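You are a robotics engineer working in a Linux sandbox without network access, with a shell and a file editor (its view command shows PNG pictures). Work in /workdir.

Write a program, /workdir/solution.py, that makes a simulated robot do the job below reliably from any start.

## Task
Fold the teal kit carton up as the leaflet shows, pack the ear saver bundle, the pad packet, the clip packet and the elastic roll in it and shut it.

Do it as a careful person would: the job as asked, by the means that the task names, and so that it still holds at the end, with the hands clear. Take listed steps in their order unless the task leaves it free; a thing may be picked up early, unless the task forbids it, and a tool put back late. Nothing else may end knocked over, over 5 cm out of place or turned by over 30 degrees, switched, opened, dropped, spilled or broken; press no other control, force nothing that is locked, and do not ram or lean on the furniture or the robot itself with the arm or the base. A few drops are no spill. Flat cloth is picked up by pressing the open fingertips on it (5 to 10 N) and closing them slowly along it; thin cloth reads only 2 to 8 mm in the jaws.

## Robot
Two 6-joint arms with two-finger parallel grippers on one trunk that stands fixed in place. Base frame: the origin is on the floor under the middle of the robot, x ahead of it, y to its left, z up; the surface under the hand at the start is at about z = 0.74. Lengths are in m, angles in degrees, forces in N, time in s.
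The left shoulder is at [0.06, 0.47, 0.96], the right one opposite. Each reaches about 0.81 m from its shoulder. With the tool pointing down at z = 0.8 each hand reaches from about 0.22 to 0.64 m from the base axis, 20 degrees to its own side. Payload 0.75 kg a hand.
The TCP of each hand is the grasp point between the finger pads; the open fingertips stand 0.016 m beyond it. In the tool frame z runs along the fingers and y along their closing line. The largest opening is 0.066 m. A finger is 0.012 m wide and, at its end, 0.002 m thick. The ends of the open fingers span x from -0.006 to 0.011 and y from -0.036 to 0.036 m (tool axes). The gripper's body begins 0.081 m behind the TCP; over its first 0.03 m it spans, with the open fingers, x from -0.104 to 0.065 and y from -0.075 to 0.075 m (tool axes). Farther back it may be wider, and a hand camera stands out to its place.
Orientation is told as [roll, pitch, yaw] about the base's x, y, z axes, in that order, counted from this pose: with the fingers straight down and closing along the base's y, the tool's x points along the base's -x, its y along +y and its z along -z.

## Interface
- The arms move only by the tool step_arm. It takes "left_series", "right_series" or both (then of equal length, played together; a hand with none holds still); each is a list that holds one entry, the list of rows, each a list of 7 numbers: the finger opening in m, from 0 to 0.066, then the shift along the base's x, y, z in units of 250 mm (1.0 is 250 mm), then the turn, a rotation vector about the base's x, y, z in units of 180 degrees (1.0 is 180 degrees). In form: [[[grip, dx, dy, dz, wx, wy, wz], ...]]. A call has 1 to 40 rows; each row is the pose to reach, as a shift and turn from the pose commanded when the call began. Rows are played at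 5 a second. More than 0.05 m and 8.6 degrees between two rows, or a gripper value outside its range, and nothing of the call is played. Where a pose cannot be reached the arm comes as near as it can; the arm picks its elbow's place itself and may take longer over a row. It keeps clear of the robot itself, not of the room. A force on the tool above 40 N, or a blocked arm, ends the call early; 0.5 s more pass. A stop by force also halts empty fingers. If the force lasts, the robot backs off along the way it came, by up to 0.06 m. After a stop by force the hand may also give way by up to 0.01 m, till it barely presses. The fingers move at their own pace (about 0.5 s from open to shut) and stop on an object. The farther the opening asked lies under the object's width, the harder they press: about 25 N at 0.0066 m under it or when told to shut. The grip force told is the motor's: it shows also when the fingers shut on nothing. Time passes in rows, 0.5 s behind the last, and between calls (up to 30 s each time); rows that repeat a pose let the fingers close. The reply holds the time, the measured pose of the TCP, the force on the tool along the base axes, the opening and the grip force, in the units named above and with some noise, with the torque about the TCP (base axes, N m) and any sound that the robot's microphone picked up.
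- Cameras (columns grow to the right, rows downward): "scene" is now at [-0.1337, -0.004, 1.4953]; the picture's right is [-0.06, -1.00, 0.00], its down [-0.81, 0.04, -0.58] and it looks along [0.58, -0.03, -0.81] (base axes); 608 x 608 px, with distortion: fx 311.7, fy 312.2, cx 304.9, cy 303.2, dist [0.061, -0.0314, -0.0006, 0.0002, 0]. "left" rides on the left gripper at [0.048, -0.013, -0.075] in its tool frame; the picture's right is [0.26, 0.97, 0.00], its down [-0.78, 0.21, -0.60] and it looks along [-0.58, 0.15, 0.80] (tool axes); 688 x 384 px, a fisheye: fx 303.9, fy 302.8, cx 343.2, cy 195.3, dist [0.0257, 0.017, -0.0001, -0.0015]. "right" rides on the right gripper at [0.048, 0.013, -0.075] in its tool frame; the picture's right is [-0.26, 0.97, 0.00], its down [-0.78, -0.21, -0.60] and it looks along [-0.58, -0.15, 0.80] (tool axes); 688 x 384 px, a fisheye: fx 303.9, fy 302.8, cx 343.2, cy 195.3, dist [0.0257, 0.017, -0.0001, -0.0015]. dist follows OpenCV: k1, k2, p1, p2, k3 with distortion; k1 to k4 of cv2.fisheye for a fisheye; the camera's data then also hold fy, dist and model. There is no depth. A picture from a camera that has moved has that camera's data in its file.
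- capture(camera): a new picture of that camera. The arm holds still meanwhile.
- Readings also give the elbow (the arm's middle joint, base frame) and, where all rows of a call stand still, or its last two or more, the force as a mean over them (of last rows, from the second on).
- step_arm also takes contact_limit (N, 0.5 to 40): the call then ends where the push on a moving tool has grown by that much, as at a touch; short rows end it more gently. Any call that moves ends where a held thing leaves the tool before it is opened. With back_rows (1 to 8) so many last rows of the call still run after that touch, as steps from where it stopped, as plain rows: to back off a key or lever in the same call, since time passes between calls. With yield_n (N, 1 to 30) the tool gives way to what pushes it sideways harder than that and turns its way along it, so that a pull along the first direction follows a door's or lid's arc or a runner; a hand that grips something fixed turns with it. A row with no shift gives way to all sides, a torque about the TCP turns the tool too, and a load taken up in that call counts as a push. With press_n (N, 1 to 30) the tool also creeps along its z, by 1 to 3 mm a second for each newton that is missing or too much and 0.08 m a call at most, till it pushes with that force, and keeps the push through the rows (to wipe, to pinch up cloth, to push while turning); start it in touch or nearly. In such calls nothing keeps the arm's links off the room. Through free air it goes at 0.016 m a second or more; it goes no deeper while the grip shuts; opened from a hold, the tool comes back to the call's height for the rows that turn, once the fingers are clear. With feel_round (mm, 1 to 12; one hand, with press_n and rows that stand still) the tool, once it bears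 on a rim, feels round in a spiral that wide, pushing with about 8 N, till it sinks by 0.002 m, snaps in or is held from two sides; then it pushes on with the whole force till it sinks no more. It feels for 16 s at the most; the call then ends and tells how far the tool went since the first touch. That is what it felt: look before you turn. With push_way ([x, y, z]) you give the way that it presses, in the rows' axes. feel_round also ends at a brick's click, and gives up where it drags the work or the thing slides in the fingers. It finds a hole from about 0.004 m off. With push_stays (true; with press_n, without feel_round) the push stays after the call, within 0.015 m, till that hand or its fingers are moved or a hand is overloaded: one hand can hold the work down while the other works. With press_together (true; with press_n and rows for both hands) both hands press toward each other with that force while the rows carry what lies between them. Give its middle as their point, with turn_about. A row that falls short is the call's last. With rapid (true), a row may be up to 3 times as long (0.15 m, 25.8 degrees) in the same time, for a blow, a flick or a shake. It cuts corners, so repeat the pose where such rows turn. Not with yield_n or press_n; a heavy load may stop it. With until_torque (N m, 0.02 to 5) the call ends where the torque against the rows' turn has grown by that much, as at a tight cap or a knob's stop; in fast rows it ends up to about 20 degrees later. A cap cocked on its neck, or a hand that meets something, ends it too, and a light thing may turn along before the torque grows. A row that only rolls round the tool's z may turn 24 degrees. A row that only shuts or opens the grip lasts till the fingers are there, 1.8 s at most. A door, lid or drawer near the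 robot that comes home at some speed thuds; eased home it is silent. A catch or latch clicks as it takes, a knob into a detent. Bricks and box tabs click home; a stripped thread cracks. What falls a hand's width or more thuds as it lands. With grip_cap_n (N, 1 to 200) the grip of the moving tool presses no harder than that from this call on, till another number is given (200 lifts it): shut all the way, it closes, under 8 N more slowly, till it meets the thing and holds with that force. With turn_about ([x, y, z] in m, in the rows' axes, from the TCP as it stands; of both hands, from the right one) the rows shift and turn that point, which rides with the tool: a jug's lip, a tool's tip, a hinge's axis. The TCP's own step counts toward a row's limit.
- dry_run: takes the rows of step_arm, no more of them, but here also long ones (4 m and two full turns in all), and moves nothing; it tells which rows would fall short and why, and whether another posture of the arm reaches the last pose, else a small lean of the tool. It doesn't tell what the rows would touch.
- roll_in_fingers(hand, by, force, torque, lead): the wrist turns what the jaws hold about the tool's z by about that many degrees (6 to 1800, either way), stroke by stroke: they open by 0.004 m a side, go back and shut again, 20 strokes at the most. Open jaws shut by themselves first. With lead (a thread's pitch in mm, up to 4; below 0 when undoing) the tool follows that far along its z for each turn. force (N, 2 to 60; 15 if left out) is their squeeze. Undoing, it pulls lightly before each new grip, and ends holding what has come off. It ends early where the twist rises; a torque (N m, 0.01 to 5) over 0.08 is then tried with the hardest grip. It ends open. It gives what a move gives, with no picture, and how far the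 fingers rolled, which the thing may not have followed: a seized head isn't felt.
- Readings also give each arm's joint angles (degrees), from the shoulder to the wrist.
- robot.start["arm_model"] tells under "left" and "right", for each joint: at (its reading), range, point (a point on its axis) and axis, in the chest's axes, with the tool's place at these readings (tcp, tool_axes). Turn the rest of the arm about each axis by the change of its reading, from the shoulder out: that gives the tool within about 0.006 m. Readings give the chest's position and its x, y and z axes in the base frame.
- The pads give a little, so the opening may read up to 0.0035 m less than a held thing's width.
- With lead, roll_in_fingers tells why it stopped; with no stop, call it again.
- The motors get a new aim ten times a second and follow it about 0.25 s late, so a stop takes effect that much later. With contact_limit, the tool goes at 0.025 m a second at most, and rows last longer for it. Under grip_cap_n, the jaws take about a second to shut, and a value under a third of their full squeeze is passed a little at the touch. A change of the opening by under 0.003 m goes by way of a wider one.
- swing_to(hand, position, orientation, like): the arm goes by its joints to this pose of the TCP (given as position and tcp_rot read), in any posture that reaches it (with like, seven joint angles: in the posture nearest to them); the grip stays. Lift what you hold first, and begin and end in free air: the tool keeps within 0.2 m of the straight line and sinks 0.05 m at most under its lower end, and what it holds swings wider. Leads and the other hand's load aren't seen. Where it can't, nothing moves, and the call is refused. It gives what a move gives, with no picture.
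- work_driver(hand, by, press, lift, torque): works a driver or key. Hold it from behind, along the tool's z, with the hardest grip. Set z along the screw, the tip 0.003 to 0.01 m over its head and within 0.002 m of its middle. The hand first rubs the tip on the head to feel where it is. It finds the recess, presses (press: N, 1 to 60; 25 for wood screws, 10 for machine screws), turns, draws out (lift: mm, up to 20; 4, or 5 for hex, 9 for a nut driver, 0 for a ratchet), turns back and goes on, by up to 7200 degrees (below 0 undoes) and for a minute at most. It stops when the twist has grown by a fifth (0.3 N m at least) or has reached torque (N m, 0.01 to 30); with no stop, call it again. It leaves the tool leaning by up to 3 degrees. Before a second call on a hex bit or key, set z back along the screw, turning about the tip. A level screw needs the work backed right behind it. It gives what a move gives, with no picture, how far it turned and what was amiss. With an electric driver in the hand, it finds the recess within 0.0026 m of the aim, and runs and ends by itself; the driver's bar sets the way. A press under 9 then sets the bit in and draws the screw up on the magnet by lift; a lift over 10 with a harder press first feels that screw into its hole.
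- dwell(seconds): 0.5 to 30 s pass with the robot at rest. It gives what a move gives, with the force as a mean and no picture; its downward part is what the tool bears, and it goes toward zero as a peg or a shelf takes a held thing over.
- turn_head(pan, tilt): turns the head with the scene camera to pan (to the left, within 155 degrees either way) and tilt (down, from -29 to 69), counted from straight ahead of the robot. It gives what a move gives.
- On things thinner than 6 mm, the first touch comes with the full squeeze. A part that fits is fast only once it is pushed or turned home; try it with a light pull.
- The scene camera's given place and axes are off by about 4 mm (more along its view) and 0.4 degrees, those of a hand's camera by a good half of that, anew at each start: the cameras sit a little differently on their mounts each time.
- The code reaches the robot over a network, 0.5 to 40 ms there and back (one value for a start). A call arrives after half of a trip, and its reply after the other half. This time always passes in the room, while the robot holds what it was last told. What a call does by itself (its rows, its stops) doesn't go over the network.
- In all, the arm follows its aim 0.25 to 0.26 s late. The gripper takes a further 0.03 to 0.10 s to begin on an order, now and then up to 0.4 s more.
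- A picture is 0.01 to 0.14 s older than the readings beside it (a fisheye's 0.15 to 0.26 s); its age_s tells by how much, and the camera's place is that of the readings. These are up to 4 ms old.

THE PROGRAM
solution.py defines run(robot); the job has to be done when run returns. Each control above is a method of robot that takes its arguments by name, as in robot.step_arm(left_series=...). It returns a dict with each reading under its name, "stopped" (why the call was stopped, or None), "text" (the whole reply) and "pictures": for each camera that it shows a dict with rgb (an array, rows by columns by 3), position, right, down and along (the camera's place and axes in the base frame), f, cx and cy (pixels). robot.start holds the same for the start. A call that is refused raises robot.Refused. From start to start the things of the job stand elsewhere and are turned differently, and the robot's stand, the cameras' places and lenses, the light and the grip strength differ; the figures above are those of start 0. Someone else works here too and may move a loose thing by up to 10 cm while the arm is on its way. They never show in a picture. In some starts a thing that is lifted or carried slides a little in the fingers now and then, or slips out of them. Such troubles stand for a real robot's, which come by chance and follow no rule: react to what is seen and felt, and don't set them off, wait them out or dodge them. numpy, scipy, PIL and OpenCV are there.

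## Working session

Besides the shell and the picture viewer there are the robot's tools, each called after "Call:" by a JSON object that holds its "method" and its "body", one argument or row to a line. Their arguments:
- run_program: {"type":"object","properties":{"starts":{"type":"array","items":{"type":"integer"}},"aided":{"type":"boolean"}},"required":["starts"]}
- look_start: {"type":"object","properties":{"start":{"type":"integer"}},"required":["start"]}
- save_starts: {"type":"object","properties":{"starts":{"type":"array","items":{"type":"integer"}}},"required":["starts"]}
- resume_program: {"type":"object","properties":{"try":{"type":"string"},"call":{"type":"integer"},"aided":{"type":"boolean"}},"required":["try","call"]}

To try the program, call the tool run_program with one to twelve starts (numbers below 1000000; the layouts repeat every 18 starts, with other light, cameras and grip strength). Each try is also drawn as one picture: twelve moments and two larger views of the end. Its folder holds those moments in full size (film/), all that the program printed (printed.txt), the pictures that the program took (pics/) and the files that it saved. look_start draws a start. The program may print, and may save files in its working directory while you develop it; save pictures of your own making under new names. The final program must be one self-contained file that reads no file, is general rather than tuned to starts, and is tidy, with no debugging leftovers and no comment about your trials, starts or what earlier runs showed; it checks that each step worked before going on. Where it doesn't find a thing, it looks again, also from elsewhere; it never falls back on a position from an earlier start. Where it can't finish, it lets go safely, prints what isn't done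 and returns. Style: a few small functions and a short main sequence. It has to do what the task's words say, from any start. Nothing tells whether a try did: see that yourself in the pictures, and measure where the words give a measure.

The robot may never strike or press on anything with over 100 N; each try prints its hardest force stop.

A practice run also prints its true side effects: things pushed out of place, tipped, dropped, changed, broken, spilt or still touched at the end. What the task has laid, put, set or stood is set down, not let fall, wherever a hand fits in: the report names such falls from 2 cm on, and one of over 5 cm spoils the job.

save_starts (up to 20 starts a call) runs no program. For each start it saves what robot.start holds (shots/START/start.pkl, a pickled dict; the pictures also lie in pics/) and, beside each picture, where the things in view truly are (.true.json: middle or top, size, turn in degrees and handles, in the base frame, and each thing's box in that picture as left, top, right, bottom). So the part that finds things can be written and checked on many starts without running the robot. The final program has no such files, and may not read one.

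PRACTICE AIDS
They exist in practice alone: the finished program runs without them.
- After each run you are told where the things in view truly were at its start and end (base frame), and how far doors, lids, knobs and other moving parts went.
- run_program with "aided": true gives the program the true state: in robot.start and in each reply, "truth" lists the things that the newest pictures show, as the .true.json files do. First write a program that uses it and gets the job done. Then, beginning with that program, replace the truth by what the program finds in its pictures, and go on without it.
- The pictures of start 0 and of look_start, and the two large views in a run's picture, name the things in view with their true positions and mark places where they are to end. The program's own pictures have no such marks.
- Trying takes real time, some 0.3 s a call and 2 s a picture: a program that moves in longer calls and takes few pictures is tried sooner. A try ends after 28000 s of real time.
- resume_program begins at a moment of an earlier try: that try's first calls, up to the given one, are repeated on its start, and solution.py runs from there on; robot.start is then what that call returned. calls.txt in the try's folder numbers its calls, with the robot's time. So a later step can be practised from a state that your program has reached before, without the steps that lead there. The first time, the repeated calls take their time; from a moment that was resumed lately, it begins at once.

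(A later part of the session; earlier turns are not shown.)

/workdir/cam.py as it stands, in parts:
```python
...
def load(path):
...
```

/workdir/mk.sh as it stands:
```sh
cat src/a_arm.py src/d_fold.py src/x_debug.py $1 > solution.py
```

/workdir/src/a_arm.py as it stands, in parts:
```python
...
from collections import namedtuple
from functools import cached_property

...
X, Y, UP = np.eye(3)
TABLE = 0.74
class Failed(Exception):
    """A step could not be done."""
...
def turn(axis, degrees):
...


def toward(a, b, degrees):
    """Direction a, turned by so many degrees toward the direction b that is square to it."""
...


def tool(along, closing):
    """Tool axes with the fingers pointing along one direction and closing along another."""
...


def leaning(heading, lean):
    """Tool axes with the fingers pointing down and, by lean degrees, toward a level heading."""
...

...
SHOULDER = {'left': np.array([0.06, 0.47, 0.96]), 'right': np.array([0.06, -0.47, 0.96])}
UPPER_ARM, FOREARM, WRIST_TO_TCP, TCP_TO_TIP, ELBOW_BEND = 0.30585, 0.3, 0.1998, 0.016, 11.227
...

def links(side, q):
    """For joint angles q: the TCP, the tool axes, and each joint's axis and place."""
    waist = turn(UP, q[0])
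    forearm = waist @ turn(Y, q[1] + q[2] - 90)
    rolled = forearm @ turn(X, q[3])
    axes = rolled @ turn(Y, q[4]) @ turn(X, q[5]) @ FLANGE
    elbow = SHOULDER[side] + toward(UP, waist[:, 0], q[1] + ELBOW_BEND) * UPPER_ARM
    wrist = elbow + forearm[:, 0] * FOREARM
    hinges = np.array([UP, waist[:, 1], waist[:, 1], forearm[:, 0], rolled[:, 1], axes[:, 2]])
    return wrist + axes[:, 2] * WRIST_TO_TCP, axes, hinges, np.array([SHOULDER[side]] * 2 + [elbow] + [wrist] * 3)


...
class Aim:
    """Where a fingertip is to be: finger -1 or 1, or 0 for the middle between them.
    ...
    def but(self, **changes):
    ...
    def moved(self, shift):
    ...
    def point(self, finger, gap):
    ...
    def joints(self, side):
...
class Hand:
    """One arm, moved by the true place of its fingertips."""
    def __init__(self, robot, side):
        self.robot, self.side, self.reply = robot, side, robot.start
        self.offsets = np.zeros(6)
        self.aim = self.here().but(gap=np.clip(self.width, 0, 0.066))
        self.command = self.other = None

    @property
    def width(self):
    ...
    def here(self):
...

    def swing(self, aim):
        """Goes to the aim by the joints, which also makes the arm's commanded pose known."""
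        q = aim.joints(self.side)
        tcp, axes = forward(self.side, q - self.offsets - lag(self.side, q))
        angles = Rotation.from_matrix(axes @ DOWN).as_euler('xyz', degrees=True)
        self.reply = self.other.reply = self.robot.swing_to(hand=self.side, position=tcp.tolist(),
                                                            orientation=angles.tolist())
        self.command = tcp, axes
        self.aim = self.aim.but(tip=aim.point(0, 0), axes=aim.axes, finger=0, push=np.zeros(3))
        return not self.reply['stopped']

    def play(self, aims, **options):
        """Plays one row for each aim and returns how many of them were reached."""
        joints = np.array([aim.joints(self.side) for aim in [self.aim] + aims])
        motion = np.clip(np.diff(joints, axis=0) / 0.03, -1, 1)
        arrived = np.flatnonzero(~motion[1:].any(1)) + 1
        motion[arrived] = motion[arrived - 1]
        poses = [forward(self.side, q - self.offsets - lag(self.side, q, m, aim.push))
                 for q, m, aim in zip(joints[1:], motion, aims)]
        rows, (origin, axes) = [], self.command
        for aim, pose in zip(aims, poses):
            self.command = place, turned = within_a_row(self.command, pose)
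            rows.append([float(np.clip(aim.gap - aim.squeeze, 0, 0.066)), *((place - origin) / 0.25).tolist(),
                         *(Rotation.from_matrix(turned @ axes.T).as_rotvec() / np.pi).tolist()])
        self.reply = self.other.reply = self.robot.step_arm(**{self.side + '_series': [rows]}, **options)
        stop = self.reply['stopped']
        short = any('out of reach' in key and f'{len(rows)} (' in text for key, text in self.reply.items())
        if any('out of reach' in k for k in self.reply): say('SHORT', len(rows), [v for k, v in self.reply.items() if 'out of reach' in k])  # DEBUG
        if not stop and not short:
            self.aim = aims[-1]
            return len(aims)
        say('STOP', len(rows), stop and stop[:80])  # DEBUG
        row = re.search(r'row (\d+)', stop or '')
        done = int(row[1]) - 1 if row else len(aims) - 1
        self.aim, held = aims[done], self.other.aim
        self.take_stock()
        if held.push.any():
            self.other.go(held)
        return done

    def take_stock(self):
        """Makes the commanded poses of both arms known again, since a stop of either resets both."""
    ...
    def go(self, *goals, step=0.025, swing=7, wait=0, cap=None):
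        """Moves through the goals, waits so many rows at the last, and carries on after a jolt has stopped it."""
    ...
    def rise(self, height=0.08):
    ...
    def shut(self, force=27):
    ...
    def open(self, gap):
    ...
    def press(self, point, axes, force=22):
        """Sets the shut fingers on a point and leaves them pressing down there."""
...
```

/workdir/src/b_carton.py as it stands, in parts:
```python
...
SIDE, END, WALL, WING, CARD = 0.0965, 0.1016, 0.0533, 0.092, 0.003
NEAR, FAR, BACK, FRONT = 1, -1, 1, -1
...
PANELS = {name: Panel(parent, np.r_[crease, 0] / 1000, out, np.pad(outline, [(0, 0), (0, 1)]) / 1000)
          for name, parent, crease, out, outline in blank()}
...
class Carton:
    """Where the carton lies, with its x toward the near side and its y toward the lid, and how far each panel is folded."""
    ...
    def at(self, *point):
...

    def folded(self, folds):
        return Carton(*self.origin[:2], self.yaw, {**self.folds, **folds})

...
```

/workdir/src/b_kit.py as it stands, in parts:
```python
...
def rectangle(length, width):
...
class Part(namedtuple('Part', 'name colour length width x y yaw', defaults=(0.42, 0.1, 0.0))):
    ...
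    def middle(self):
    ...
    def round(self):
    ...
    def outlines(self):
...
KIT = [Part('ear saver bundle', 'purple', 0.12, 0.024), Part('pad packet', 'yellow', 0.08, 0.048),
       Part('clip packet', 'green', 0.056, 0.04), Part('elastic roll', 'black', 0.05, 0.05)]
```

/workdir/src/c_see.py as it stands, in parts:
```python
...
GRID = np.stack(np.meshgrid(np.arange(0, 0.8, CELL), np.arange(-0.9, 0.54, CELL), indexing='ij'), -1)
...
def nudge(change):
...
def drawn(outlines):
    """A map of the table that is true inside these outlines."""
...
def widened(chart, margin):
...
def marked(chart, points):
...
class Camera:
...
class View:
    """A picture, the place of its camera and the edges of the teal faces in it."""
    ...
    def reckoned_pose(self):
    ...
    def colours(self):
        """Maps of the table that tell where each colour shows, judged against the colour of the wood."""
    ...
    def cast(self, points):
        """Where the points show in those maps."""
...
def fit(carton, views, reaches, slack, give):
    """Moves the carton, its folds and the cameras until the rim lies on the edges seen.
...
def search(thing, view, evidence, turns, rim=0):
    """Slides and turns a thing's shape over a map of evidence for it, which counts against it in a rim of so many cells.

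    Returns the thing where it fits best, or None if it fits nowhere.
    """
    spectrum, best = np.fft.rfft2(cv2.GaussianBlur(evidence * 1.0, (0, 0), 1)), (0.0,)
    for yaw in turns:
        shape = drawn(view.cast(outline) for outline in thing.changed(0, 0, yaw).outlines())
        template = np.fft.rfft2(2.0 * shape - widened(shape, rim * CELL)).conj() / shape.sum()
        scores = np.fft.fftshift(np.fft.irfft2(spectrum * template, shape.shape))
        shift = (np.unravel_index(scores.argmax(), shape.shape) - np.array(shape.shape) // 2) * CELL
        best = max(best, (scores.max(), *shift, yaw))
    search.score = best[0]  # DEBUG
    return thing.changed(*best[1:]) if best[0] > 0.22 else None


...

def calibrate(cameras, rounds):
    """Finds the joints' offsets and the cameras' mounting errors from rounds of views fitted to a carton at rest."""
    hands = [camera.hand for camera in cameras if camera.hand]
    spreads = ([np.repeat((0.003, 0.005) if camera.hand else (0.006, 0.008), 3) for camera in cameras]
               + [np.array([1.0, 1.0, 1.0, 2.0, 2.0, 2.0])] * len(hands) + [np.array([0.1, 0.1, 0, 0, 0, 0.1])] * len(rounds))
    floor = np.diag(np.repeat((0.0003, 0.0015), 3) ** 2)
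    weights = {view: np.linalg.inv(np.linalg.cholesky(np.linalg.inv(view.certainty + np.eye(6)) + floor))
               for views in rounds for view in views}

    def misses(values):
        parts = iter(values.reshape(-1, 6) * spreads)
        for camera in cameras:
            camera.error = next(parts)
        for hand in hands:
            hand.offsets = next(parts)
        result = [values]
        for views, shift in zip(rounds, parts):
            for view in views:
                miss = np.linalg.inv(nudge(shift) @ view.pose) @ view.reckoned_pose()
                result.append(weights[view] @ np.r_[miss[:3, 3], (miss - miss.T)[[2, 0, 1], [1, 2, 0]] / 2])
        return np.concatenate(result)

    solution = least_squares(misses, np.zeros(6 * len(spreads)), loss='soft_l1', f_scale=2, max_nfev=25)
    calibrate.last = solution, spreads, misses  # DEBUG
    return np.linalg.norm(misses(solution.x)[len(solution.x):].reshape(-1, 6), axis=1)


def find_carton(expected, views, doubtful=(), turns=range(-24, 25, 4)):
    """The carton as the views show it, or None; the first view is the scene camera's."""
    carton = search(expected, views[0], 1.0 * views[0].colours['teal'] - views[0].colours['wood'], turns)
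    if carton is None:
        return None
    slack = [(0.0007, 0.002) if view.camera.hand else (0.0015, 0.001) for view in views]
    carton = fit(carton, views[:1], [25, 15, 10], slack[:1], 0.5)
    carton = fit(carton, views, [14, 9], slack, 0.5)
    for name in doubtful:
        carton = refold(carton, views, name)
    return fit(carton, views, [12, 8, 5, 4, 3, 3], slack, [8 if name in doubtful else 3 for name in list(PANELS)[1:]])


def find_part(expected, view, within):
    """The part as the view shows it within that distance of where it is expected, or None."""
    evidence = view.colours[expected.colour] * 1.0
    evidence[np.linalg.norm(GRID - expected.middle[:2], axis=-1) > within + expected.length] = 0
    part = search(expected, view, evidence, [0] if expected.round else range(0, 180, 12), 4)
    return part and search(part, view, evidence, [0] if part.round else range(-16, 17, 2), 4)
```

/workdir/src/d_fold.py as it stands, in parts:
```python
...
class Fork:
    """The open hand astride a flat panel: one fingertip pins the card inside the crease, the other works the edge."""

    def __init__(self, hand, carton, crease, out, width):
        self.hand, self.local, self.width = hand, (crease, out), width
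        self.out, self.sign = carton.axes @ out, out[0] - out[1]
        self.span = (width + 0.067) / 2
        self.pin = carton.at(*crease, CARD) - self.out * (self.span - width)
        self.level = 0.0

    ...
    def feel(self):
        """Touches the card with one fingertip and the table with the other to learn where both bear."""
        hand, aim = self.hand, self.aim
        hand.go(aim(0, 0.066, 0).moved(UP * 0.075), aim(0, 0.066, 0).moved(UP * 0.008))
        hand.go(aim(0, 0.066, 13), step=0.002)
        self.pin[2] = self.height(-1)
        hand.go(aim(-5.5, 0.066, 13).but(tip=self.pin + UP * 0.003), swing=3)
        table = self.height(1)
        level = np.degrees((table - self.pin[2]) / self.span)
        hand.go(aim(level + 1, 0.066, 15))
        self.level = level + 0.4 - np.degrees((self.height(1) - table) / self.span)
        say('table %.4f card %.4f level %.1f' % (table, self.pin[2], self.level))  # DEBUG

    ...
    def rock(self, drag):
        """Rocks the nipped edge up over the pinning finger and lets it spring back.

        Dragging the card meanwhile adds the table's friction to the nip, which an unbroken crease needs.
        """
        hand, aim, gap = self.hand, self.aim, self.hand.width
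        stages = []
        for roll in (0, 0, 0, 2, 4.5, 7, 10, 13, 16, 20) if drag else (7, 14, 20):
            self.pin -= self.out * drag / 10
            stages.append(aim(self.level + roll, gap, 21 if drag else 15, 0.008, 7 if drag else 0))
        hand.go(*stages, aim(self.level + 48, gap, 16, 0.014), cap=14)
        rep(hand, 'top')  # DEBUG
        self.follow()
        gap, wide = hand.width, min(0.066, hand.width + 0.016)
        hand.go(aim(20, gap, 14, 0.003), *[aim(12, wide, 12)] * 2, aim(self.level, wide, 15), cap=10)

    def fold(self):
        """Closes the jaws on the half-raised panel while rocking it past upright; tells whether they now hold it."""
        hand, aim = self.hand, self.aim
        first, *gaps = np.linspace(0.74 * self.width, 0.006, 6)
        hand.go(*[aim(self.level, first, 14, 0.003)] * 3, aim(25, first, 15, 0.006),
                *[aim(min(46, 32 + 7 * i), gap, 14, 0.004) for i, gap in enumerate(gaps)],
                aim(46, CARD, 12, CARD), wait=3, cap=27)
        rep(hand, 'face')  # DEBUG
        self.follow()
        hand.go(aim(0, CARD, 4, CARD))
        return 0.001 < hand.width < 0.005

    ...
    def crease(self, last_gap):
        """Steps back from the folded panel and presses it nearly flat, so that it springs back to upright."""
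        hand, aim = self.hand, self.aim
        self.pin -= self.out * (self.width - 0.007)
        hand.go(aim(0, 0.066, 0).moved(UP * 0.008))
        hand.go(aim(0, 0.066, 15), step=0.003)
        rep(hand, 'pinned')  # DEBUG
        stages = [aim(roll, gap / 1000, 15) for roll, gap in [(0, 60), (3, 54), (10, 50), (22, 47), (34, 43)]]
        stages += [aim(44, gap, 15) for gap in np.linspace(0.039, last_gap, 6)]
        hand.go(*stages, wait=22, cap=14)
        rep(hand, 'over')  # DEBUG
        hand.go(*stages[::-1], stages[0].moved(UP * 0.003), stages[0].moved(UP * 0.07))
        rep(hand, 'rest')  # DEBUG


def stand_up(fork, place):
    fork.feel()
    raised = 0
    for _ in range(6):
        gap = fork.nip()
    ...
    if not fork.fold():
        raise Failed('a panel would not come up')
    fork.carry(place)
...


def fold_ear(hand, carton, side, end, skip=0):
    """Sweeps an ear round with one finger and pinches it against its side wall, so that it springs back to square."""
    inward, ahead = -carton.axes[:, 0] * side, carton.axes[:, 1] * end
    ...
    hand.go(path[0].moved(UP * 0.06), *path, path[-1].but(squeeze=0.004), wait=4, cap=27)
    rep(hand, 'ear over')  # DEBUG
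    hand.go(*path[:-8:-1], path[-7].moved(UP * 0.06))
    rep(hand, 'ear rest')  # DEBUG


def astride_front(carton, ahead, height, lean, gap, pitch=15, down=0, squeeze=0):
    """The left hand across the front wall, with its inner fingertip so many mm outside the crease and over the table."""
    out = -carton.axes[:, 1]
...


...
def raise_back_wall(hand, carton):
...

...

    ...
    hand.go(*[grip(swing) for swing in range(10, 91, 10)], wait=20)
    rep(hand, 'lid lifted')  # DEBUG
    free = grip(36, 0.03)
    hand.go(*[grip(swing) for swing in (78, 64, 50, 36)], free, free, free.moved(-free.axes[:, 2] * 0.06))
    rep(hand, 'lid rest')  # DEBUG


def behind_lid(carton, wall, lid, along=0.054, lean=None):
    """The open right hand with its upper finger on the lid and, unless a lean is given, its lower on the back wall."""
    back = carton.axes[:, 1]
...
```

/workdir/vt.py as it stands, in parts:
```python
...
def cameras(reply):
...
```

```bash
cd /workdir; git init -q 2>/dev/null; cp src/d_fold.py old/d_fold_v3.py; cp src/x_debug.py old/x_debug_v1.py; rm src/d_fold.py
python3 - <<'E'
s=open('src/c_see.py').read()
a=s.index('def calibrate('); b=s.index('def find_carton(')
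s=s[:a]+'''def calibrate(cameras, views):
    """Finds the joints' offsets and the cameras' mounting errors from views fitted to the carton at rest.

    Returns how badly a typical view then agrees with its fit, in standard errors.
    """
    hands = [camera.hand for camera in cameras if camera.hand]
    spreads = ([np.repeat((0.003, 0.005) if camera.hand else (0.006, 0.008), 3) for camera in cameras]
               + [np.array([1.0, 1.0, 1.0, 2.0, 2.0, 2.0])] * len(hands) + [np.array([0.1, 0.1, 0, 0, 0, 0.1])])
    floor = np.diag(np.repeat((0.0003, 0.0015), 3) ** 2)
    weights = [np.linalg.inv(np.linalg.cholesky(np.linalg.inv(view.certainty + np.eye(6)) + floor)) for view in views]

    def misses(values):
        parts = iter(values.reshape(-1, 6) * spreads)
        for camera in cameras:
            camera.error = next(parts)
        for hand in hands:
            hand.offsets = next(parts)
        result, shift = [values], nudge(next(parts))
        for view, weight in zip(views, weights):
            miss = np.linalg.inv(shift @ view.pose) @ view.reckoned_pose()
            result.append(weight @ np.r_[miss[:3, 3], (miss - miss.T)[[2, 0, 1], [1, 2, 0]] / 2])
        return np.concatenate(result)

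    values = least_squares(misses, np.zeros(6 * len(spreads)), loss='soft_l1', f_scale=2, max_nfev=25).x
    say('cal', np.linalg.norm(misses(values)[len(values):].reshape(-1, 6), axis=1).round(1), *[h.offsets.round(1) for h in hands])  # DEBUG
    return np.median(np.linalg.norm(misses(values)[len(values):].reshape(-1, 6), axis=1))


'''+s[b:]
a=s.index('def find_part(')
s=s[:a]+'''def find_part(expected, view, within):
    """The part as the view shows it within that distance of where it is expected, or None."""
    near = np.linalg.norm(GRID - expected.middle[:2], axis=-1) < within + expected.length
    evidence = view.colours[expected.colour] * near
    coarse, fine, rim = ([0], [0], 7) if expected.round else (range(-84, 85, 12), range(-16, 17, 2), 4)
    part = search(expected, view, evidence, coarse, rim)
    return part and search(part, view, evidence, fine, rim)
'''
s=s.replace("best[0] > 0.22","best[0] > 0.18")
open('src/c_see.py','w').write(s)

s=open('src/a_arm.py').read()
s=s.replace('''

def links(side''','''
EASY_JOINTS = np.array([[-120, -70, 30, -170, 15, -170], [120, 66, 142, 170, 122, 170]])


def links(side''').replace("10.4])\n\nEASY","10.4])\nEASY")
s=s.replace('''    def swing(self, aim):''','''    def error(self):
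        """How far the fingertip stays off its aim."""
        return self.here().point(self.aim.finger, self.aim.gap) - self.aim.tip

    def leeway(self, *aims):
        """The degrees that the most strained joint has to spare at these aims."""
        q = np.array([aim.joints(self.side) for aim in aims])
        return np.minimum(q - EASY_JOINTS[0], EASY_JOINTS[1] - q).min()

    def swing(self, aim):''')
s=s.replace('''        self.command = self.other = None
''','''        self.command = self.other = None
        self.clicks = 0
''').replace('''        stop = self.reply['stopped']
''','''        self.clicks += self.reply.get('heard', '').count('click')
        stop = self.reply['stopped']
''')
open('src/a_arm.py','w').write(s)

s=open('src/b_carton.py').read()
s=s.replace('''    def folded(self, folds):''','''    def on(self, name, point):
        """Where a point of a panel, given on the flat blank, is now."""
        axes, shift = (part[list(PANELS).index(name)] for part in self.frames)
        return axes @ point + shift

    def distance(self, other):
        return max(np.linalg.norm(self.at(0, y, 0) - other.at(0, y, 0)) for y in (-0.15, 0.25))

    def folded(self, folds):''')
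open('src/b_carton.py','w').write(s)
E
cat > src/d_bench.py <<'E'


# ---------------------------------------------------------------- the bench

# Poses to view the blank from: shift in cm, then heading, forward lean and sideways lean in degrees.
TOURS = {'left': [(5, -5, 7, -135, 0, -30), (-5, 5, 13, -135, 25, -30), (0, 0, 13, -90, 0, -30),
                  (0, 0, 7, -90, 25, 30), (-5, -5, 13, 0, 0, 30), (0, 0, 13, 45, -25, 30)],
         'right': [(0, -9, 7, -90, 25, 0), (0, 9, 7, -45, -25, -30), (5, -9, 7, 0, -25, -30),
                   (-5, 9, 7, 0, 25, 30), (-5, 9, 7, 90, 25, 0), (5, 0, 7, 90, 0, 30)]}


class Bench:
    """The robot and what it knows of the things on the table."""

    def __init__(self, robot):
        self.robot = robot
        self.hands = self.left, self.right = Hand(robot, 'left'), Hand(robot, 'right')
        self.left.other, self.right.other = self.right, self.left
        self.cameras = {None: Camera('scene'), **{hand: Camera(hand.side, hand) for hand in self.hands}}
        self.carton = self.overview = self.clutter = None
        self.parts = {}

    def view(self, hand=None):
        camera = self.cameras[hand]
        return View(camera, self.robot.capture(camera=camera.name)['pictures'][camera.name])

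    def stand_by(self, *hands):
        """Takes the hands up and out of the scene camera's way."""
        for hand in hands or self.hands:
            hand.go(Aim([0.3, 0.85 * SHOULDER[hand.side][1], TABLE + 0.21], leaning(X, 0), 0.066), step=0.04, swing=8)

    def locate(self, hand, *doubtful):
        """Finds the carton anew with the scene camera and that hand's; returns how far off it was thought to be."""
        for turns in (range(-24, 25, 4), range(-90, 91, 4)):
            found = find_carton(self.carton, [self.view(), self.view(hand)], doubtful, turns)
            if found:
                report(self, found, doubtful)  # DEBUG
                off, self.carton = found.distance(self.carton), found
                return off
            self.stand_by(hand)
        raise Failed('the carton is not to be seen')

    def survey(self, along=0.05, *doubtful):
        """Finds the carton with the right hand over it, and follows it if it is not where it was."""
        for _ in range(4):
            self.right.go(Aim(self.carton.at(0, along, 0.13), leaning(-self.carton.axes[:, 1], 0), 0.066))
            if self.locate(self.right, *doubtful) < 0.025:
                return self.carton
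        raise Failed('the carton does not lie still')

    def find(self, kind):
        """Finds a part of the kit, from the head or else from the left hand at several places."""
        part = find_part(kind, self.view(), 0.3)
        for x, y in [(0.3, 0.2), (0.3, 0.04), (0.44, 0.08)]:
            if not part:
                self.left.go(Aim([x, y, TABLE + 0.19], leaning(X, -20), 0.066))
                part = find_part(kind, self.view(self.left), 0.3)
        if not part:
            raise Failed(f'the {kind.name} is not to be seen')
        self.parts[kind.name] = part
        report_part(self, part)  # DEBUG


def get_bearings(bench):
    """Finds the blank and learns, from views all round it, where the hands and the cameras truly are."""
    bench.left.take_stock()
    bench.stand_by()
    for pan in (-15, 15, 0):
        views = [bench.view()]
        carton = find_carton(Carton(0.4, -0.2), views, turns=range(-90, 91, 4))
        if not carton:
            bench.robot.turn_head(pan=pan, tilt=54)
            continue
        x, y, _ = carton.origin
        for hand, spot in zip(bench.hands, [(0.35, np.clip(y + 0.2, 0.04, 0.1)), np.clip((x, y), (0.36, -0.26), (0.42, -0.2))]):
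            for *shift, heading, lean, roll in TOURS[hand.side]:
                axes = leaning(toward(X, Y, heading), lean) @ turn(X, roll)
                hand.go(Aim(np.r_[spot, TABLE] + np.divide(shift, 100), axes, 0.066), step=0.04, swing=8)
                views.append(bench.view(hand))
            bench.stand_by(hand)
        bench.carton = fit(carton, views, [70, 50, 35, 25, 18, 12, 8, 5, 3, 3],
                           [(0.003, 0.004)] + [(0.015, 0.06)] * (len(views) - 1), 0.001)
        again = find_carton(carton, [bench.view()])
        if again and again.distance(carton) < 0.003 and calibrate(bench.cameras.values(), views) < 4:
            return
    raise Failed('no steady view of the blank')


def survey_table(bench):
    """Finds the parts of the kit and charts everything else that stands on the table."""
    view = bench.overview = bench.view()
    bench.carton = find_carton(bench.carton, [view]) or bench.carton
    for kind in KIT:
        bench.find(kind)
    known = drawn(view.cast(outline) for thing in [bench.carton, *bench.parts.values()] for outline in thing.outlines())
    bench.clutter = widened(ndimage.binary_opening(~view.colours['wood'] & ~widened(known, 0.012), iterations=2), 0.005)
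E
cat > src/e_fold.py <<'E'


# ---------------------------------------------------------------- folding

class Fork:
    """The open hand astride a flat panel: one fingertip pins the card inside the crease, the other works the edge."""

    def __init__(self, hand, carton, name, along):
        self.hand, self.panel = hand, PANELS[name]
        self.crease_point = self.panel.crease + abs(np.cross(self.panel.out, UP)) * along
        self.width = ((self.panel.outline - self.panel.crease) @ self.panel.out).max()
        self.out, self.sign = carton.axes @ self.panel.out, self.panel.out @ (X - Y)
        self.span = (self.width + 0.067) / 2
        inside = self.crease_point - self.panel.out * (self.span - self.width) + UP * CARD
        self.perch, self.pin = carton.on(self.panel.parent, inside), carton.at(*inside)
        self.level = 0.0

    def aim(self, roll, gap, force, squeeze=0.0, draw=0):
        axes = tool(toward(-UP, self.out, roll), toward(self.out, UP, roll) * self.sign)
        return Aim(self.pin.copy(), axes, gap, -self.sign, -UP * force - self.out * draw, squeeze)

    def above(self, height=0.075):
        return self.aim(0, 0.066, 0).but(tip=self.perch + UP * height)

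    def leeway(self):
        return self.hand.leeway(*[self.aim(roll, 0.05, 0).moved(-self.out * drag) for roll in (-5, 48) for drag in (0, 0.02)])

    def height(self, finger):
        return self.hand.here().point(finger * self.sign, self.span)[2]

    def follow(self):
        self.pin += self.out * ((self.hand.here().point(-self.sign, self.hand.width) - self.pin) @ self.out)

    def feel(self):
        """Touches the card with one fingertip and the table with the other to learn where both bear."""
        hand, aim = self.hand, self.aim
        hand.go(self.above(0.008), aim(0, 0.066, 0).moved(UP * 0.008), step=0.015)
        hand.go(aim(0, 0.066, 13), step=0.002)
        self.pin[2] = self.height(-1)
        hand.go(aim(-5.5, 0.066, 13).but(tip=self.pin + UP * 0.003), swing=3)
        table = self.height(1)
        level = np.degrees((table - self.pin[2]) / self.span)
        hand.go(aim(level + 1, 0.066, 15))
        self.level = level + 0.4 - np.degrees((self.height(1) - table) / self.span)
        rep(hand, 'table %.1f card %.1f level %.1f' % (table * 1000 - 740, self.pin[2] * 1000 - 740, self.level))  # DEBUG

    def nip(self):
        gap = min(self.span, self.hand.width - 0.006)
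        self.hand.go(self.aim(self.level, gap, 15, gap), wait=4, cap=10)
        self.follow()
        rep(self.hand, 'nip')  # DEBUG
        return self.hand.width

    def rock(self, drag):
        """Rocks the nipped edge up over the pinning finger and lets it spring back.

        Dragging the card meanwhile adds the table's friction to the nip, which an unbroken crease needs.
        """
        hand, aim, gap = self.hand, self.aim, self.hand.width
        stages = []
        for roll in (0, 0, 0, 2, 4.5, 7, 10, 13, 16, 20) if drag else (7, 14, 20):
            self.pin -= self.out * drag / 10
            stages.append(aim(self.level + roll, gap, 21 if drag else 15, 0.008, 7 if drag else 0))
        hand.go(*stages, aim(self.level + 48, gap, 16, 0.014), cap=14)
        rep(hand, 'top')  # DEBUG
        self.follow()
        gap, wide = hand.width, min(0.066, hand.width + 0.016)
        hand.go(aim(20, gap, 14, 0.003), *[aim(12, wide, 12)] * 2, aim(self.level, wide, 15), cap=10)

    def fold(self):
        """Closes the jaws on the half-raised panel while rocking it past upright; tells whether they now hold it."""
        hand, aim = self.hand, self.aim
        first, *gaps = np.linspace(0.74 * self.width, 0.006, 6)
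        hand.go(*[aim(self.level, first, 14, 0.003)] * 3, aim(25, first, 15, 0.006),
                *[aim(min(46, 32 + 7 * i), gap, 14, 0.004) for i, gap in enumerate(gaps)],
                aim(46, CARD, 12, CARD), wait=3, cap=27)
        rep(hand, 'face')  # DEBUG
        self.follow()
        hand.go(aim(0, CARD, 4, CARD))
        return 0.001 < hand.width < 0.005

    def take(self):
        """Works the panel up until the jaws hold it upright; tells whether they do."""
        self.feel()
        raised = 0
        for tries in range(4):
            gap = self.nip()
            flat = gap > self.width
            if gap < 0.006 or flat and tries > 1:
                return False
            self.rock(0.022 if flat else 0)
            raised += 0 if flat else 2 if gap < 0.8 * self.width else 1
            if raised >= 2:
                break
        return self.fold()

    def carry(self, place):
        self.out = place.axes @ self.panel.out
        self.pin[:2] = (place.at(*self.crease_point) - self.out * CARD / 2)[:2]
        self.hand.go(self.aim(0, CARD, 2, CARD), step=0.012, swing=3)
        rep(self.hand, 'carried')  # DEBUG

    def let_go(self):
        self.hand.go(*[self.aim(0, gap, 4) for gap in (0.012, 0.022, 0.032)], self.aim(0, 0.036, 0).moved(UP * 0.008))

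    def crease(self, last_gap):
        """Steps back from the folded panel and presses it nearly flat, so that it springs back to upright."""
        hand, aim = self.hand, self.aim
        self.pin -= self.out * (self.width - 0.007)
        hand.go(aim(0, 0.066, 0).moved(UP * 0.008))
        hand.go(aim(0, 0.066, 15), step=0.003)
        stages = [aim(roll, gap / 1000, 15) for roll, gap in [(0, 60), (3, 54), (10, 50), (22, 47), (34, 43)]]
        stages += [aim(44, gap, 15) for gap in np.linspace(0.039, last_gap, 6)]
        hand.go(*stages, wait=22, cap=14)
        rep(hand, 'over')  # DEBUG
        hand.go(*stages[::-1], stages[0].moved(UP * 0.003))


def easiest_fork(bench, name):
    alongs = {'side': np.arange(-0.06, 0.061, 0.02), 'wing': [0.25]}.get(name[0], [0.0])
    forks = [Fork(bench.right, bench.carton, name, along) for along in sorted(alongs, key=abs)]
    return max(forks, key=lambda fork: min(fork.leeway(), 8))


def stand_up(bench, name, place, last_gap=None):
    """Folds a flat panel up, draws the carton by it to a place and, with a last gap, creases the panel there."""
    for _ in range(6):
        bench.right.go(easiest_fork(bench, name).above())
        if bench.locate(bench.right) > 0.012:
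            continue
        fork = easiest_fork(bench, name)
        held = fork.take()
        if held:
            fork.carry(place)
            bench.carton = place.folded({**bench.carton.folds, name: 90 if last_gap else 70})
        fork.let_go()
        if held and last_gap:
            fork.crease(last_gap)
        bench.right.go(bench.right.aim.moved(UP * (fork.perch[2] - TABLE + 0.07)), step=0.015)
        rep(bench.right, 'rest')  # DEBUG
        if held:
            return
    raise Failed('a panel would not come up')


def fold_sides(bench):
    if easiest_fork(bench, ('side', NEAR)).leeway() > 0:
        stand_up(bench, ('side', NEAR), Carton(0.378, -0.16, 178), 0.016)
        stand_up(bench, ('side', FAR), Carton(0.378, -0.13), 0.016)
    else:
        stand_up(bench, ('side', FAR), Carton(0.41, -0.13, 173), 0.016)
        stand_up(bench, ('side', NEAR), Carton(0.378, -0.13), 0.016)


def fold_ear(hand, carton, side, end):
    """Sweeps an ear round with one finger and pinches it against its side wall, so that it springs back to square."""
    inward, ahead = -carton.axes[:, 0] * side, carton.axes[:, 1] * end
    axes = leaning(-ahead, 35)
    hinge = carton.on(('side', side), np.array([(SIDE + 0.0185) * side, 0.0983 * end, 0]))
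    path = [Aim(hinge + (inward * across + ahead * along) / 1000, axes, gap / 1000, np.sign(axes[:, 1] @ inward))
            for across, along, gap in [(-24, 38, 0), (-8, 45, 14), (6, 46, 28), (19, 42, 42), (31, 33, 54), (39, 20, 62),
                                       (43, 5, 62), (41, -10, 56), (35, -22, 44), (26, -27, 31), (16, -28, 19), (7, -28, 9)]]
    hand.go(path[0].moved(UP * 0.06), *path, path[-1].but(squeeze=0.004), wait=4, cap=27)
    rep(hand, 'ear over')  # DEBUG
    hand.go(*path[:-8:-1], path[-7].moved(UP * 0.06))
    rep(hand, 'ear rest')  # DEBUG


def hold_down(hand, carton, along, lean, force=22):
    """Pins the carton's floor to the table, with the hand leaning out of the other one's way."""
    away = carton.axes[:, 1] * (1 if hand.side == 'left' else -1)
    hand.press(carton.at(0, along, CARD), tool(toward(-UP, away, lean), -carton.axes[:, 1]), force)
    rep(hand, 'hold')  # DEBUG


def fold_ears(bench):
    carton = bench.survey(0.05, ('side', NEAR), ('side', FAR))
    for hand, end in ((bench.right, BACK), (bench.left, FRONT)):
        hand.go(Aim(carton.at(0, 0.17 * end, 0.1), leaning(-carton.axes[:, 1] * end, 25), 0.066))
        hold_down(hand.other, carton, -0.05 * end, 27)
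        bench.locate(hand)
        carton = bench.carton
        for side in (FAR, NEAR):
            fold_ear(hand, carton, side, end)
            bench.carton = bench.carton.folded({('ear', side, end): 92})
        hand.other.rise()


def astride_front(carton, ahead, height, lean, gap, pitch=15, down=0, squeeze=0):
    """The left hand across the front wall, with its inner fingertip so many mm outside the crease and over the table."""
    out = -carton.axes[:, 1]
    axes = tool(toward(-UP, -out, lean), toward(out, -UP, lean)) @ turn(Y, -pitch)
    return Aim(carton.at(0.01, -END - ahead / 1000, height / 1000), axes, gap / 1000, -1, -UP * down, squeeze / 1000)


def front_grip(carton, down=3, lean=0):
    return astride_front(carton, -8.3, 8, lean, 10 - 0.8 * min(lean, 0), down=down, squeeze=30)


def get_under_front(bench):
    """Lifts the carton by a side wall, so that the left fingers can slide under the front panels."""
    left, right = bench.hands
    left.go(astride_front(bench.carton, 130, 80, 42, 0, 0))
    carton = bench.survey()
    grip = Aim(carton.at(SIDE, -0.04, 0.01), leaning(-carton.axes[:, 1], 0), 0.04)
    right.go(grip.moved(UP * 0.06), grip)
    if right.shut() < 0.001:
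        raise Failed('the side wall is not in the fingers')
    right.go(right.aim.moved(UP * 0.028), step=0.007)
    left.go(astride_front(carton, 135, 30, 42, 0, 0), astride_front(carton, 125, 9, 42, 0, 0), astride_front(carton, 100, 9, 42, 0, 0))
    rep(left, 'under')  # DEBUG
    right.go(grip.but(gap=0.0).moved(UP * 0.003), step=0.007)
    right.open(0.04)
    right.rise(0.06)


def roll_front_wall(bench):
    """Lifts the front panels over the ears, rolls them down inside and works the tabs into their slots."""
    left = bench.left
    get_under_front(bench)
    bench.locate(bench.right)
    carton = bench.carton
    hold_down(bench.right, carton, 0.04, 28, 25)
    left.go(*[astride_front(carton, *stage) for stage in [
        (96, 30, 45, 0, 0), (85, 48, 45, 0, 0), (60, 55, 45, 0, 0), (32, 70, 45, 20, 0), (8, 78, 45, 50, 0),
        (-10, 75, 45, 62, 0), (-28, 66, 42, 66, 5), (-40, 56, 35, 66, 10, 6), (-42, 44, 22, 60, 15, 10),
        (-36, 30, 10, 48, 15, 10), (-26, 18, 0, 32, 15, 8), (-17, 8, 0, 22, 15, 4)]], step=0.008, swing=4, cap=27)
    rep(left, 'rolled')  # DEBUG
    left.go(front_grip(carton), step=0.004, wait=3, cap=200)
    rep(left, 'pinch')  # DEBUG
    for _ in range(4):
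        if left.clicks >= 2:
            break
        left.go(front_grip(carton, 12, -12), swing=3)
        rep(left, 'shear')  # DEBUG
        left.go(front_grip(carton, 16), swing=3, wait=2)
        rep(left, 'back')  # DEBUG
    if left.clicks < 2:
        raise Failed('the tabs would not click home')
    bench.carton = carton.folded({'front': 90, 'top': 85, 'inner': 95})
    bench.right.rise()


def behind_lid(carton, wall, lid, along=0.054, lean=None):
    """The open right hand with its upper finger on the lid and, unless a lean is given, its lower on the back wall."""
    back = carton.axes[:, 1]
    lean = lean or np.degrees(np.arccos(along * np.sin(np.radians(lid)) / 0.066 + 0.01))
    tip = carton.folded({'back': wall, 'lid': lid}).on('lid', np.array([0, END + WALL + along, -CARD / 2]))
    return Aim(tip, tool(toward(-UP, -back, lean), toward(-back, UP, lean)), 0.066, 1)


def raise_back_wall(bench):
    """Tips the carton, so that the right fingers get under the lid's end, and swings lid and back wall upright."""
    left, right = bench.hands
    carton = Carton(0.378, -0.02).folded(bench.carton.folds)

    def under(wall, along=0.212):
        return behind_lid(carton, wall, 0, along, 42 + wall / 4).but(gap=0.0)

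    left.go(front_grip(carton), step=0.012, swing=3)
    right.go(under(20, 0.3), under(5, 0.28))
    left.go(front_grip(carton, 0, 12).moved(UP * 0.012), swing=3)
    rep(left, 'tipped')  # DEBUG
    right.go(under(3), step=0.012)
    left.go(front_grip(carton, 2, 3), swing=3)
    left.go(astride_front(carton, -20, 10, 0, 36), astride_front(carton, -20, 80, 0, 66))
    bench.carton = carton
    bench.locate(left)
    carton = bench.carton
    left.press(carton.at(0.01, -0.098, 0.057), leaning(carton.axes[:, 1], 0), 20)
    rep(left, 'seated')  # DEBUG
    left.rise(0.03)
    hold_down(left, carton, 0.0, 18)
    right.go(*[under(wall) for wall in range(8, 89, 8)])
    rep(right, 'lid lifted')  # DEBUG
    right.go(*[under(wall) for wall in range(80, 15, -16)], under(16, 0.29), under(40, 0.29))
    left.rise()
    rep(right, 'lid rest')  # DEBUG
    bench.carton = carton.folded({'back': 24})
    bench.stand_by(left)


def fold_wings_and_flap(bench):
    stand_up(bench, ('wing', FAR), Carton(0.41, -0.02), 0.008)
    stand_up(bench, ('wing', NEAR), Carton(0.39, -0.02), 0.008)
    stand_up(bench, 'flap', Carton(0.372, -0.01))


def before_front(carton, ahead, height, down=0):
    return Aim(carton.at(0, -END - ahead / 1000, height / 1000), leaning(carton.axes[:, 1], 47), 0.066, push=-UP * down)


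def shut_lid(bench):
    """Swings the lid over with the right hand while the left keeps the box from sliding and then tucks the flap in."""
    left, right = bench.hands
    carton = bench.carton
    left.go(Aim(carton.at(0, -0.12, 0.12), leaning(carton.axes[:, 1], 5), 0.066))
    bench.locate(left)
    carton = bench.carton
    low = carton.folds['back'] - 8
    right.go(behind_lid(carton, 35, 0, 0.28, 35).but(gap=0.0), behind_lid(carton, low, 0, 0.25, 45).but(gap=0.0))
    left.go(before_front(carton, 40, 90), before_front(carton, 9, 40))
    right.go(behind_lid(carton, low, 0, 0.16, 48).but(gap=0.0), *[behind_lid(carton, *stage) for stage in [
        (35, 0, 0.15, 58), (55, 0, 0.14, 66), (70, 2, 0.1, 66), (80, 3, 0.054, 66)]])
    right.go(behind_lid(carton, 90, 8, lean=66), behind_lid(carton, 90, 22, lean=66), step=0.008)
    for lids in ((28, 35, 43, 50), (60, 68)):
        right.go(*[behind_lid(carton, 90, lid) for lid in lids], step=0.006)
        rep(right, 'lid %d' % lids[-1])  # DEBUG
    left.go(before_front(carton, 24, 50), before_front(carton, 24, 106))
    left.go(before_front(carton, -16, 106), step=0.006)
    rep(left, 'tuck')  # DEBUG
    left.go(before_front(carton, -15, 66), step=0.008)
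    right.go(behind_lid(carton, 90, 81).but(push=-UP * 4), step=0.004)
    rep(right, '81')  # DEBUG
    left.go(*[before_front(carton, *stage) for stage in [(20, 70), (20, 115), (-28, 115), (-28, 75)]])
    left.go(before_front(carton, -28, 62, 1), step=0.005, wait=25)
    rep(left, 'shut')  # DEBUG
    right.go(right.aim.moved(-right.aim.axes[:, 2] * 0.12))
    left.go(before_front(carton, -28, 90), before_front(carton, 60, 130))
    rep(left, 'free')  # DEBUG
    bench.stand_by()
E
cat > src/f_pack.py <<'E'


# ---------------------------------------------------------------- moving the parts

SQUARE = np.stack(np.meshgrid(np.linspace(-0.5, 0.5, 11), np.linspace(-0.5, 0.5, 9), 0), -1).reshape(-1, 3)
HAND_CORNERS = np.array([(x, y * side, -z) for side in (-1, 1) for x, y, z in [
    (0.025, 0.078, 0.097), (-0.025, 0.078, 0.097), (0.045, 0.055, 0.09), (0.066, 0.025, 0.086), (-0.065, 0.04, 0.097), (-0.104, 0.02, 0.097)]])
Room = namedtuple('Room', 'outside floor leans wish')


def crowding(chart, part, places, margin, fingers=True):
    """How much of a map's marks the part would cover at each place, with a margin and the fingers at its sides."""
    points = SQUARE * (part.length + 2 * margin, part.width + 2 * margin, 0)
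    if fingers:
        points = np.r_[points, SQUARE * (5 * margin, part.width + 0.016 + 3.3 * margin, 0)]
    return marked(chart, places[..., None, :] + points @ turn(UP, part.yaw).T).mean(-1)


def others(bench, part):
    return drawn(other.outlines()[0] for other in bench.parts.values() if other.name != part.name)


def reachable(bench, hand, places, axes):
    """Whether the hand gets to each place without meeting clutter, which may stand wherever the overview shows any."""
    corners = places[..., None, :] + HAND_CORNERS @ axes.T
    blocked = marked(bench.clutter, corners) & marked(bench.clutter, bench.overview.cast(corners))
    wrists = places - axes[:, 2] * (WRIST_TO_TCP + TCP_TO_TIP) - SHOULDER[hand.side]
    return ~blocked.any(-1) & (np.linalg.norm(wrists, axis=-1) < 0.575)


def grip_on(part, heading, lean, floor=0.0):
    return Aim(part.middle + UP * (floor + 0.006), leaning(toward(X, Y, heading), lean), min(0.066, part.width + 0.02))


def best_heading(bench, hand, part, lean):
    """The best heading for that hand to take the part with at that lean, or None."""
    crowd, costs = others(bench, part), {}
    for heading in part.yaw + np.arange(0, 360, 15 if part.round else 180):
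        grip = grip_on(part, heading, lean)
        if hand.leeway(grip) > 0 and reachable(bench, hand, grip.tip, grip.axes):
            costs[heading] = abs(grip.joints(hand.side)[5]) + 2000 * crowding(crowd, part._replace(yaw=heading), part.middle, 0.008)
    return min(costs, key=costs.get, default=None)


def best_place(bench, hand, part, lean, room):
    """The part as it would lie at the best free place in the room, with the hand's heading as its yaw, or None."""
    places = np.pad(GRID[::2, ::2][~room.outside[::2, ::2]], [(0, 0), (0, 1)], constant_values=TABLE)
    crowd, costs = others(bench, part) | bench.clutter, {}
    for heading in np.arange(-30, 136, 15) * (-1 if hand.side == 'left' else 1):
        turned = part._replace(yaw=heading)
        free = places[reachable(bench, hand, places, grip_on(part, heading, lean).axes)]
        free = free[crowding(room.outside, turned, free, 0.012) + crowding(crowd, turned, free, 0.006) == 0]
        if len(free):
            x, y, _ = free[np.linalg.norm(free - room.wish.middle, axis=1).argmin()]
            placed = turned._replace(x=x, y=y)
            if hand.leeway(grip_on(placed, heading, lean)) > 0:
                costs[placed] = np.linalg.norm(placed.middle - room.wish.middle) + 0.06 * abs(np.sin(np.radians(heading - room.wish.yaw)))
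    return min(costs, key=costs.get, default=None)


def plan_move(bench, part, room):
    for lean in room.leans:
        for hand in bench.hands[:1] if room.floor else bench.hands:
            heading = best_heading(bench, hand, part, lean)
            placed = heading is not None and best_place(bench, hand, part, lean, room)
            if placed:
                return hand, lean, heading, placed, room.floor
    return None


def move(bench, part, hand, lean, heading, placed, floor):
    """Looks at the part from close by, takes it and sets it down as planned; afterwards the bench knows where it lies."""
    if abs(hand.other.aim.tip[1]) < 0.35:
        bench.stand_by(hand.other)
    high = UP * (0.068 if floor else 0.032)
    hand.go(grip_on(part, heading, lean).moved(UP * 0.075).but(gap=0.066))
    seen = find_part(part, bench.view(hand), 0.06)
    report_part(bench, seen)  # DEBUG
    if seen and np.linalg.norm(seen.middle - part.middle) < 0.015 and abs(seen.yaw - part.yaw) < 15:
        grip, goal = grip_on(seen, heading + seen.yaw - part.yaw, lean), grip_on(placed, placed.yaw, lean, floor)
        hand.go(grip.moved(UP * 0.03), grip, step=0.012)
        rep(hand, 'at part')  # DEBUG
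        if abs(hand.shut(16) - part.width) < 0.012:
            hand.go(*[aim.but(gap=0.0) for aim in (grip.moved(high), goal.moved(high))], step=0.018)
        rep(hand, 'carried')  # DEBUG
        if abs(hand.width - part.width) < 0.012:
            hand.go(goal.but(gap=0.0), step=0.01)
            seen = placed
        hand.open(min(0.066, max(hand.width, part.width) + 0.01))
        hand.go(hand.aim.moved(UP * 0.06), hand.aim.moved(UP * 0.075).but(gap=0.066))
        seen = find_part(seen, bench.view(hand), 0.06)
        report_part(bench, seen)  # DEBUG
    if seen:
        bench.parts[part.name] = seen
    else:
        bench.stand_by(hand)
        bench.find(part)


def aside(bench, part):
    """The table to the left of where the carton is folded."""
    x, y = np.moveaxis(GRID, -1, 0)
    free = (y > np.where(abs(x - 0.37) < 0.035, 0.135, 0.1)) & (y < 0.34) & (x > 0.2)
    return Room(~free, 0.0, (0, 10, -12, 20, 30, -24, 40), part._replace(x=np.clip(part.x, 0.28, 0.49), y=0.16, yaw=90))


def inside(bench, part):
    carton, (across, along, yaw) = bench.carton, SLOTS[part.name]
    x, y, _ = carton.at(across, along, 0)
    floor = drawn([carton.origin + rectangle(2 * SIDE - CARD, 2 * SIDE - 2 * CARD) @ carton.axes.T])
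    return Room(~floor, CARD, (10, 18, 0), part._replace(x=x, y=y, yaw=carton.yaw + yaw))


def lies_aside(bench, part):
    return not crowding(aside(bench, part).outside, part, part.middle, 0.007) and best_heading(bench, bench.left, part, 10) is not None


def make_room(bench):
    """Moves those parts aside that lie where the carton is to be folded, or out of easy reach."""
    for _ in range(16):
        waiting = [part for part in bench.parts.values() if not lies_aside(bench, part)]
        if not waiting:
            return bench.stand_by(bench.left)
        plans = ((part, plan_move(bench, part, aside(bench, part))) for part in sorted(waiting, key=lambda part: part.y))
        part, plan = next(((part, plan) for part, plan in plans if plan), (waiting[0], None))
        if not plan:
            raise Failed(f'no way to move the {part.name} aside')
        say('park', part.name, plan[0].side, plan[1:3], np.round(plan[3][4:], 3))  # DEBUG
        move(bench, part, *plan)
    raise Failed('the parts would not be moved aside')


def pack(bench):
    for _ in range(20):
        waiting = [part for part in bench.parts.values() if crowding(inside(bench, part).outside, part, part.middle, 0.006, False)]
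        if not waiting:
            return
        part = waiting[0]
        plan = plan_move(bench, part, inside(bench, part)) or plan_move(bench, part, aside(bench, part))
        if not plan:
            raise Failed(f'no way to put the {part.name} in')
        say('pack', part.name, plan[0].side, plan[1:3], np.round(plan[3][4:], 3))  # DEBUG
        move(bench, part, *plan)
    raise Failed('the parts would not go in')
E
cat >> src/b_kit.py <<'E'
SLOTS = {'ear saver bundle': (0, -0.05, 0), 'pad packet': (-0.04, 0.018, 90),
         'clip packet': (0.042, 0.054, 90), 'elastic roll': (0.04, -0.006, 90)}
E
cat > src/g_main.py <<'E'


# ---------------------------------------------------------------- the job

STEPS = [('find the blank', get_bearings), ('find the parts', survey_table), ('make room', make_room),
         ('fold the sides', fold_sides), ('fold the ears', fold_ears), ('lock the front wall', roll_front_wall),
         ('raise the back wall', raise_back_wall), ('fold the wings and the flap', fold_wings_and_flap),
         ('pack the parts', pack), ('shut the lid', shut_lid)]


def let_go(bench):
    for hand in bench.hands:
        with suppress(Failed, bench.robot.Refused):
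            hand.take_stock()
            hand.open(min(0.066, hand.width + 0.02))
            hand.go(hand.aim.moved(-hand.aim.axes[:, 2] * 0.1))


def run(robot):
    bench = Bench(robot)
    for done, (_, step) in enumerate(STEPS):
        try:
            step(bench)
        except (Failed, robot.Refused) as trouble:
            let_go(bench)
            print(f'Stopped: {trouble}. Not done: {", ".join(name for name, _ in STEPS[done:])}.')
            return
    print('The carton is folded, packed and shut.')
E
sed -i 's/^from functools import cached_property/from contextlib import suppress\nfrom functools import cached_property/' src/a_arm.py
cat > src/x_debug.py <<'E'

import pickle, time, base64, zlib, traceback
LOG=[]; SEEN={}; TRUE={}; STATES={}; BASE=0; FIRST=0; STOP=99; STATE=None; EXTRA=None
OUT=open('out.txt','w') if __name__!='dry' else None
def say(*a): print(*a,file=OUT,flush=True)
NM={('side',1):'right side',('side',-1):'left side',('wing',1):'right lid wing',('wing',-1):'left lid wing','front':'front wall','top':'wall top','inner':'inner wall','back':'back wall','lid':'lid','flap':'lid flap',**{('ear',s,e):f'{a} {b} ear' for s,a in((1,'right'),(-1,'left')) for e,b in((1,'back'),(-1,'front'))}}
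def short(n): return ''.join(w[0] for w in n.split())
def note(r): TRUE.update({t['name'].replace('teal kit carton','').strip():t for t in r.get('truth',[])})
class Spy:
    def __init__(s,robot): s.r=robot; s.start=robot.start; s.Refused=robot.Refused; note(s.start)
    def __getattr__(s,n):
        def f(**k):
            r=getattr(s.r,n)(**k); LOG.append((n,k,r)); note(r)
            if 'heard' in r: say('   SOUND',BASE+len(LOG),r['heard'])
            return r
        return f
def angs():
    T=TRUE; s=''
    for n,t in T.items():
        if 'now' in t and abs(t['now']-SEEN.get(n,0))>1.4: SEEN[n]=t['now']; s+=short(n)+'=%.0f '%t['now']
    if '' in T:
        c=np.r_[np.array(T['']['centre'])*1000,T['']['yaw']%360,T['']['tilt']]
        if abs(c-SEEN.get('C',0)).max()>1.8: SEEN['C']=c; s+='C%.0f,%.0f,%.0f/%.0f/%.0f'%tuple(c)
    return s
def rep(h,tag=''):
    say(BASE+len(LOG),tag,h.side[0],'e%.0f,%.0f,%.0f'%tuple(h.error().round(3)*1000+0),'F%d'%h.reply[h.side+'_contact_force'][2],'g%.1f/%.0f'%(h.width*1000,h.reply[h.side+'_grip_force']),angs())
def report(b,c,doubtful=()):
    s='%d see %.0f,%.0f/%.1f'%(BASE+len(LOG),*c.origin[:2]*1000,c.yaw); LOG[-1][2]['belief']=[(*x.origin[:2],x.yaw,x.folds) for x in (b.carton,c)],doubtful
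    if '' in TRUE: s+=' err %.0f,%.0f/%.1f'%(*(c.origin-TRUE['']['centre'])[:2]*1000,c.yaw-TRUE['']['yaw']%360)
    for k,n in NM.items():
        t=TRUE.get(n,{}).get('now')
        if k in doubtful or abs(c.folds[k]-(b.carton.folds[k] if t is None else t))>6: s+=' %s=%.0f'%(short(n),c.folds[k])+('' if t is None else '(%.0f)'%t)
    say(s)
def report_part(b,p):
    if not p: return say('  part not seen')
    t=TRUE.get(p.name); say('  ',p.name[:4],'%.0f,%.0f/%.0f s%.2f'%(p.x*1000,p.y*1000,p.yaw,search.score),'err %.0f,%.0f/%.0f z%.0f'%(*(p.middle-t['centre'])[:2]*1000,0 if p.round else (p.yaw-t['yaw']+90)%180-90,t['centre'][2]*1000-740) if t else '')
def state(b):
    c=b.carton
    return dict(off=[h.offsets for h in b.hands],aims=[vars(h.aim) for h in b.hands],err=[k.error for k in b.cameras.values()],carton=c and (*c.origin[:2],c.yaw,c.folds),parts={k:tuple(p) for k,p in b.parts.items()},clutter=b.clutter,eye=b.overview and b.overview.pose,clicks=b.left.clicks)
def restore(b,s):
    for h,o in zip(b.hands,s['off']): h.offsets=o
    for k,e in zip(b.cameras.values(),s['err']): k.error=e
    b.carton=Carton(*s['carton']); b.parts={k:Part(*p) for k,p in s['parts'].items()}; b.clutter=s['clutter']; b.left.clicks=s['clicks']
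    b.overview=View.__new__(View); b.overview.pose=s['eye']
    b.left.take_stock()
    for h,a in zip(b.hands,s['aims']): h.aim=h.aim.but(gap=a['gap'],squeeze=a['squeeze'])
def mark(b,name):
    b.left.reply=b.right.reply=b.robot.dwell(seconds=0.5); STATES[name]=BASE+len(LOG),state(b); say('== mark',name,'call',BASE+len(LOG),'t',b.left.reply['clock'],angs())
def run(robot):
    b=Bench(Spy(robot))
    try:
        if STATE: restore(b,pickle.loads(zlib.decompress(base64.b64decode(STATE))))
        for i,(name,step) in enumerate(STEPS):
            if FIRST<=i<STOP: step(b); mark(b,i+1)
        if EXTRA: EXTRA(b)
    except Failed as e: say('FAILED',e)
    except Exception: say(traceback.format_exc())
    finally: pickle.dump((robot.start,LOG),open('log.pkl','wb')); pickle.dump({**STATES,'end':(0,state(b))},open('states.pkl','wb'))
E
cat > mk.py <<'E'
"""mk.py final | mk.py stop [run first [extra.py]]"""
import sys,glob,pickle,base64,zlib
src=''.join(open(f).read().rstrip('\n')+'\n' for f in sorted(glob.glob('src/[a-g]_*.py')))
if sys.argv[1]=='final':
    src=''.join(l for l in src.splitlines(True) if '# DEBUG' not in l)
else:
    src+=open('src/x_debug.py').read()+'STOP=%s\n'%sys.argv[1]
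    if len(sys.argv)>2:
        d=sorted(glob.glob('runs/*'))[-1] if sys.argv[2]=='-' else glob.glob('runs/'+sys.argv[2]+'*')[0]
        key=int(sys.argv[3]) if sys.argv[3].isdigit() else sys.argv[3]
        call,s=pickle.load(open(d+'/states.pkl','rb'))[key]
        src+='FIRST=%s; BASE=%d; STATE=%r\n'%(key if isinstance(key,int) else 99,call,base64.b64encode(zlib.compress(pickle.dumps(s))).decode())
        print('resume',d[5:],call)
    if len(sys.argv)>4: src+=open(sys.argv[4]).read()
compile(src,'s','exec'); open('solution.py','w').write(src)
E
python3 mk.py 99; wc solution.py
```

```text
 1309  7664 64550 solution.py
```

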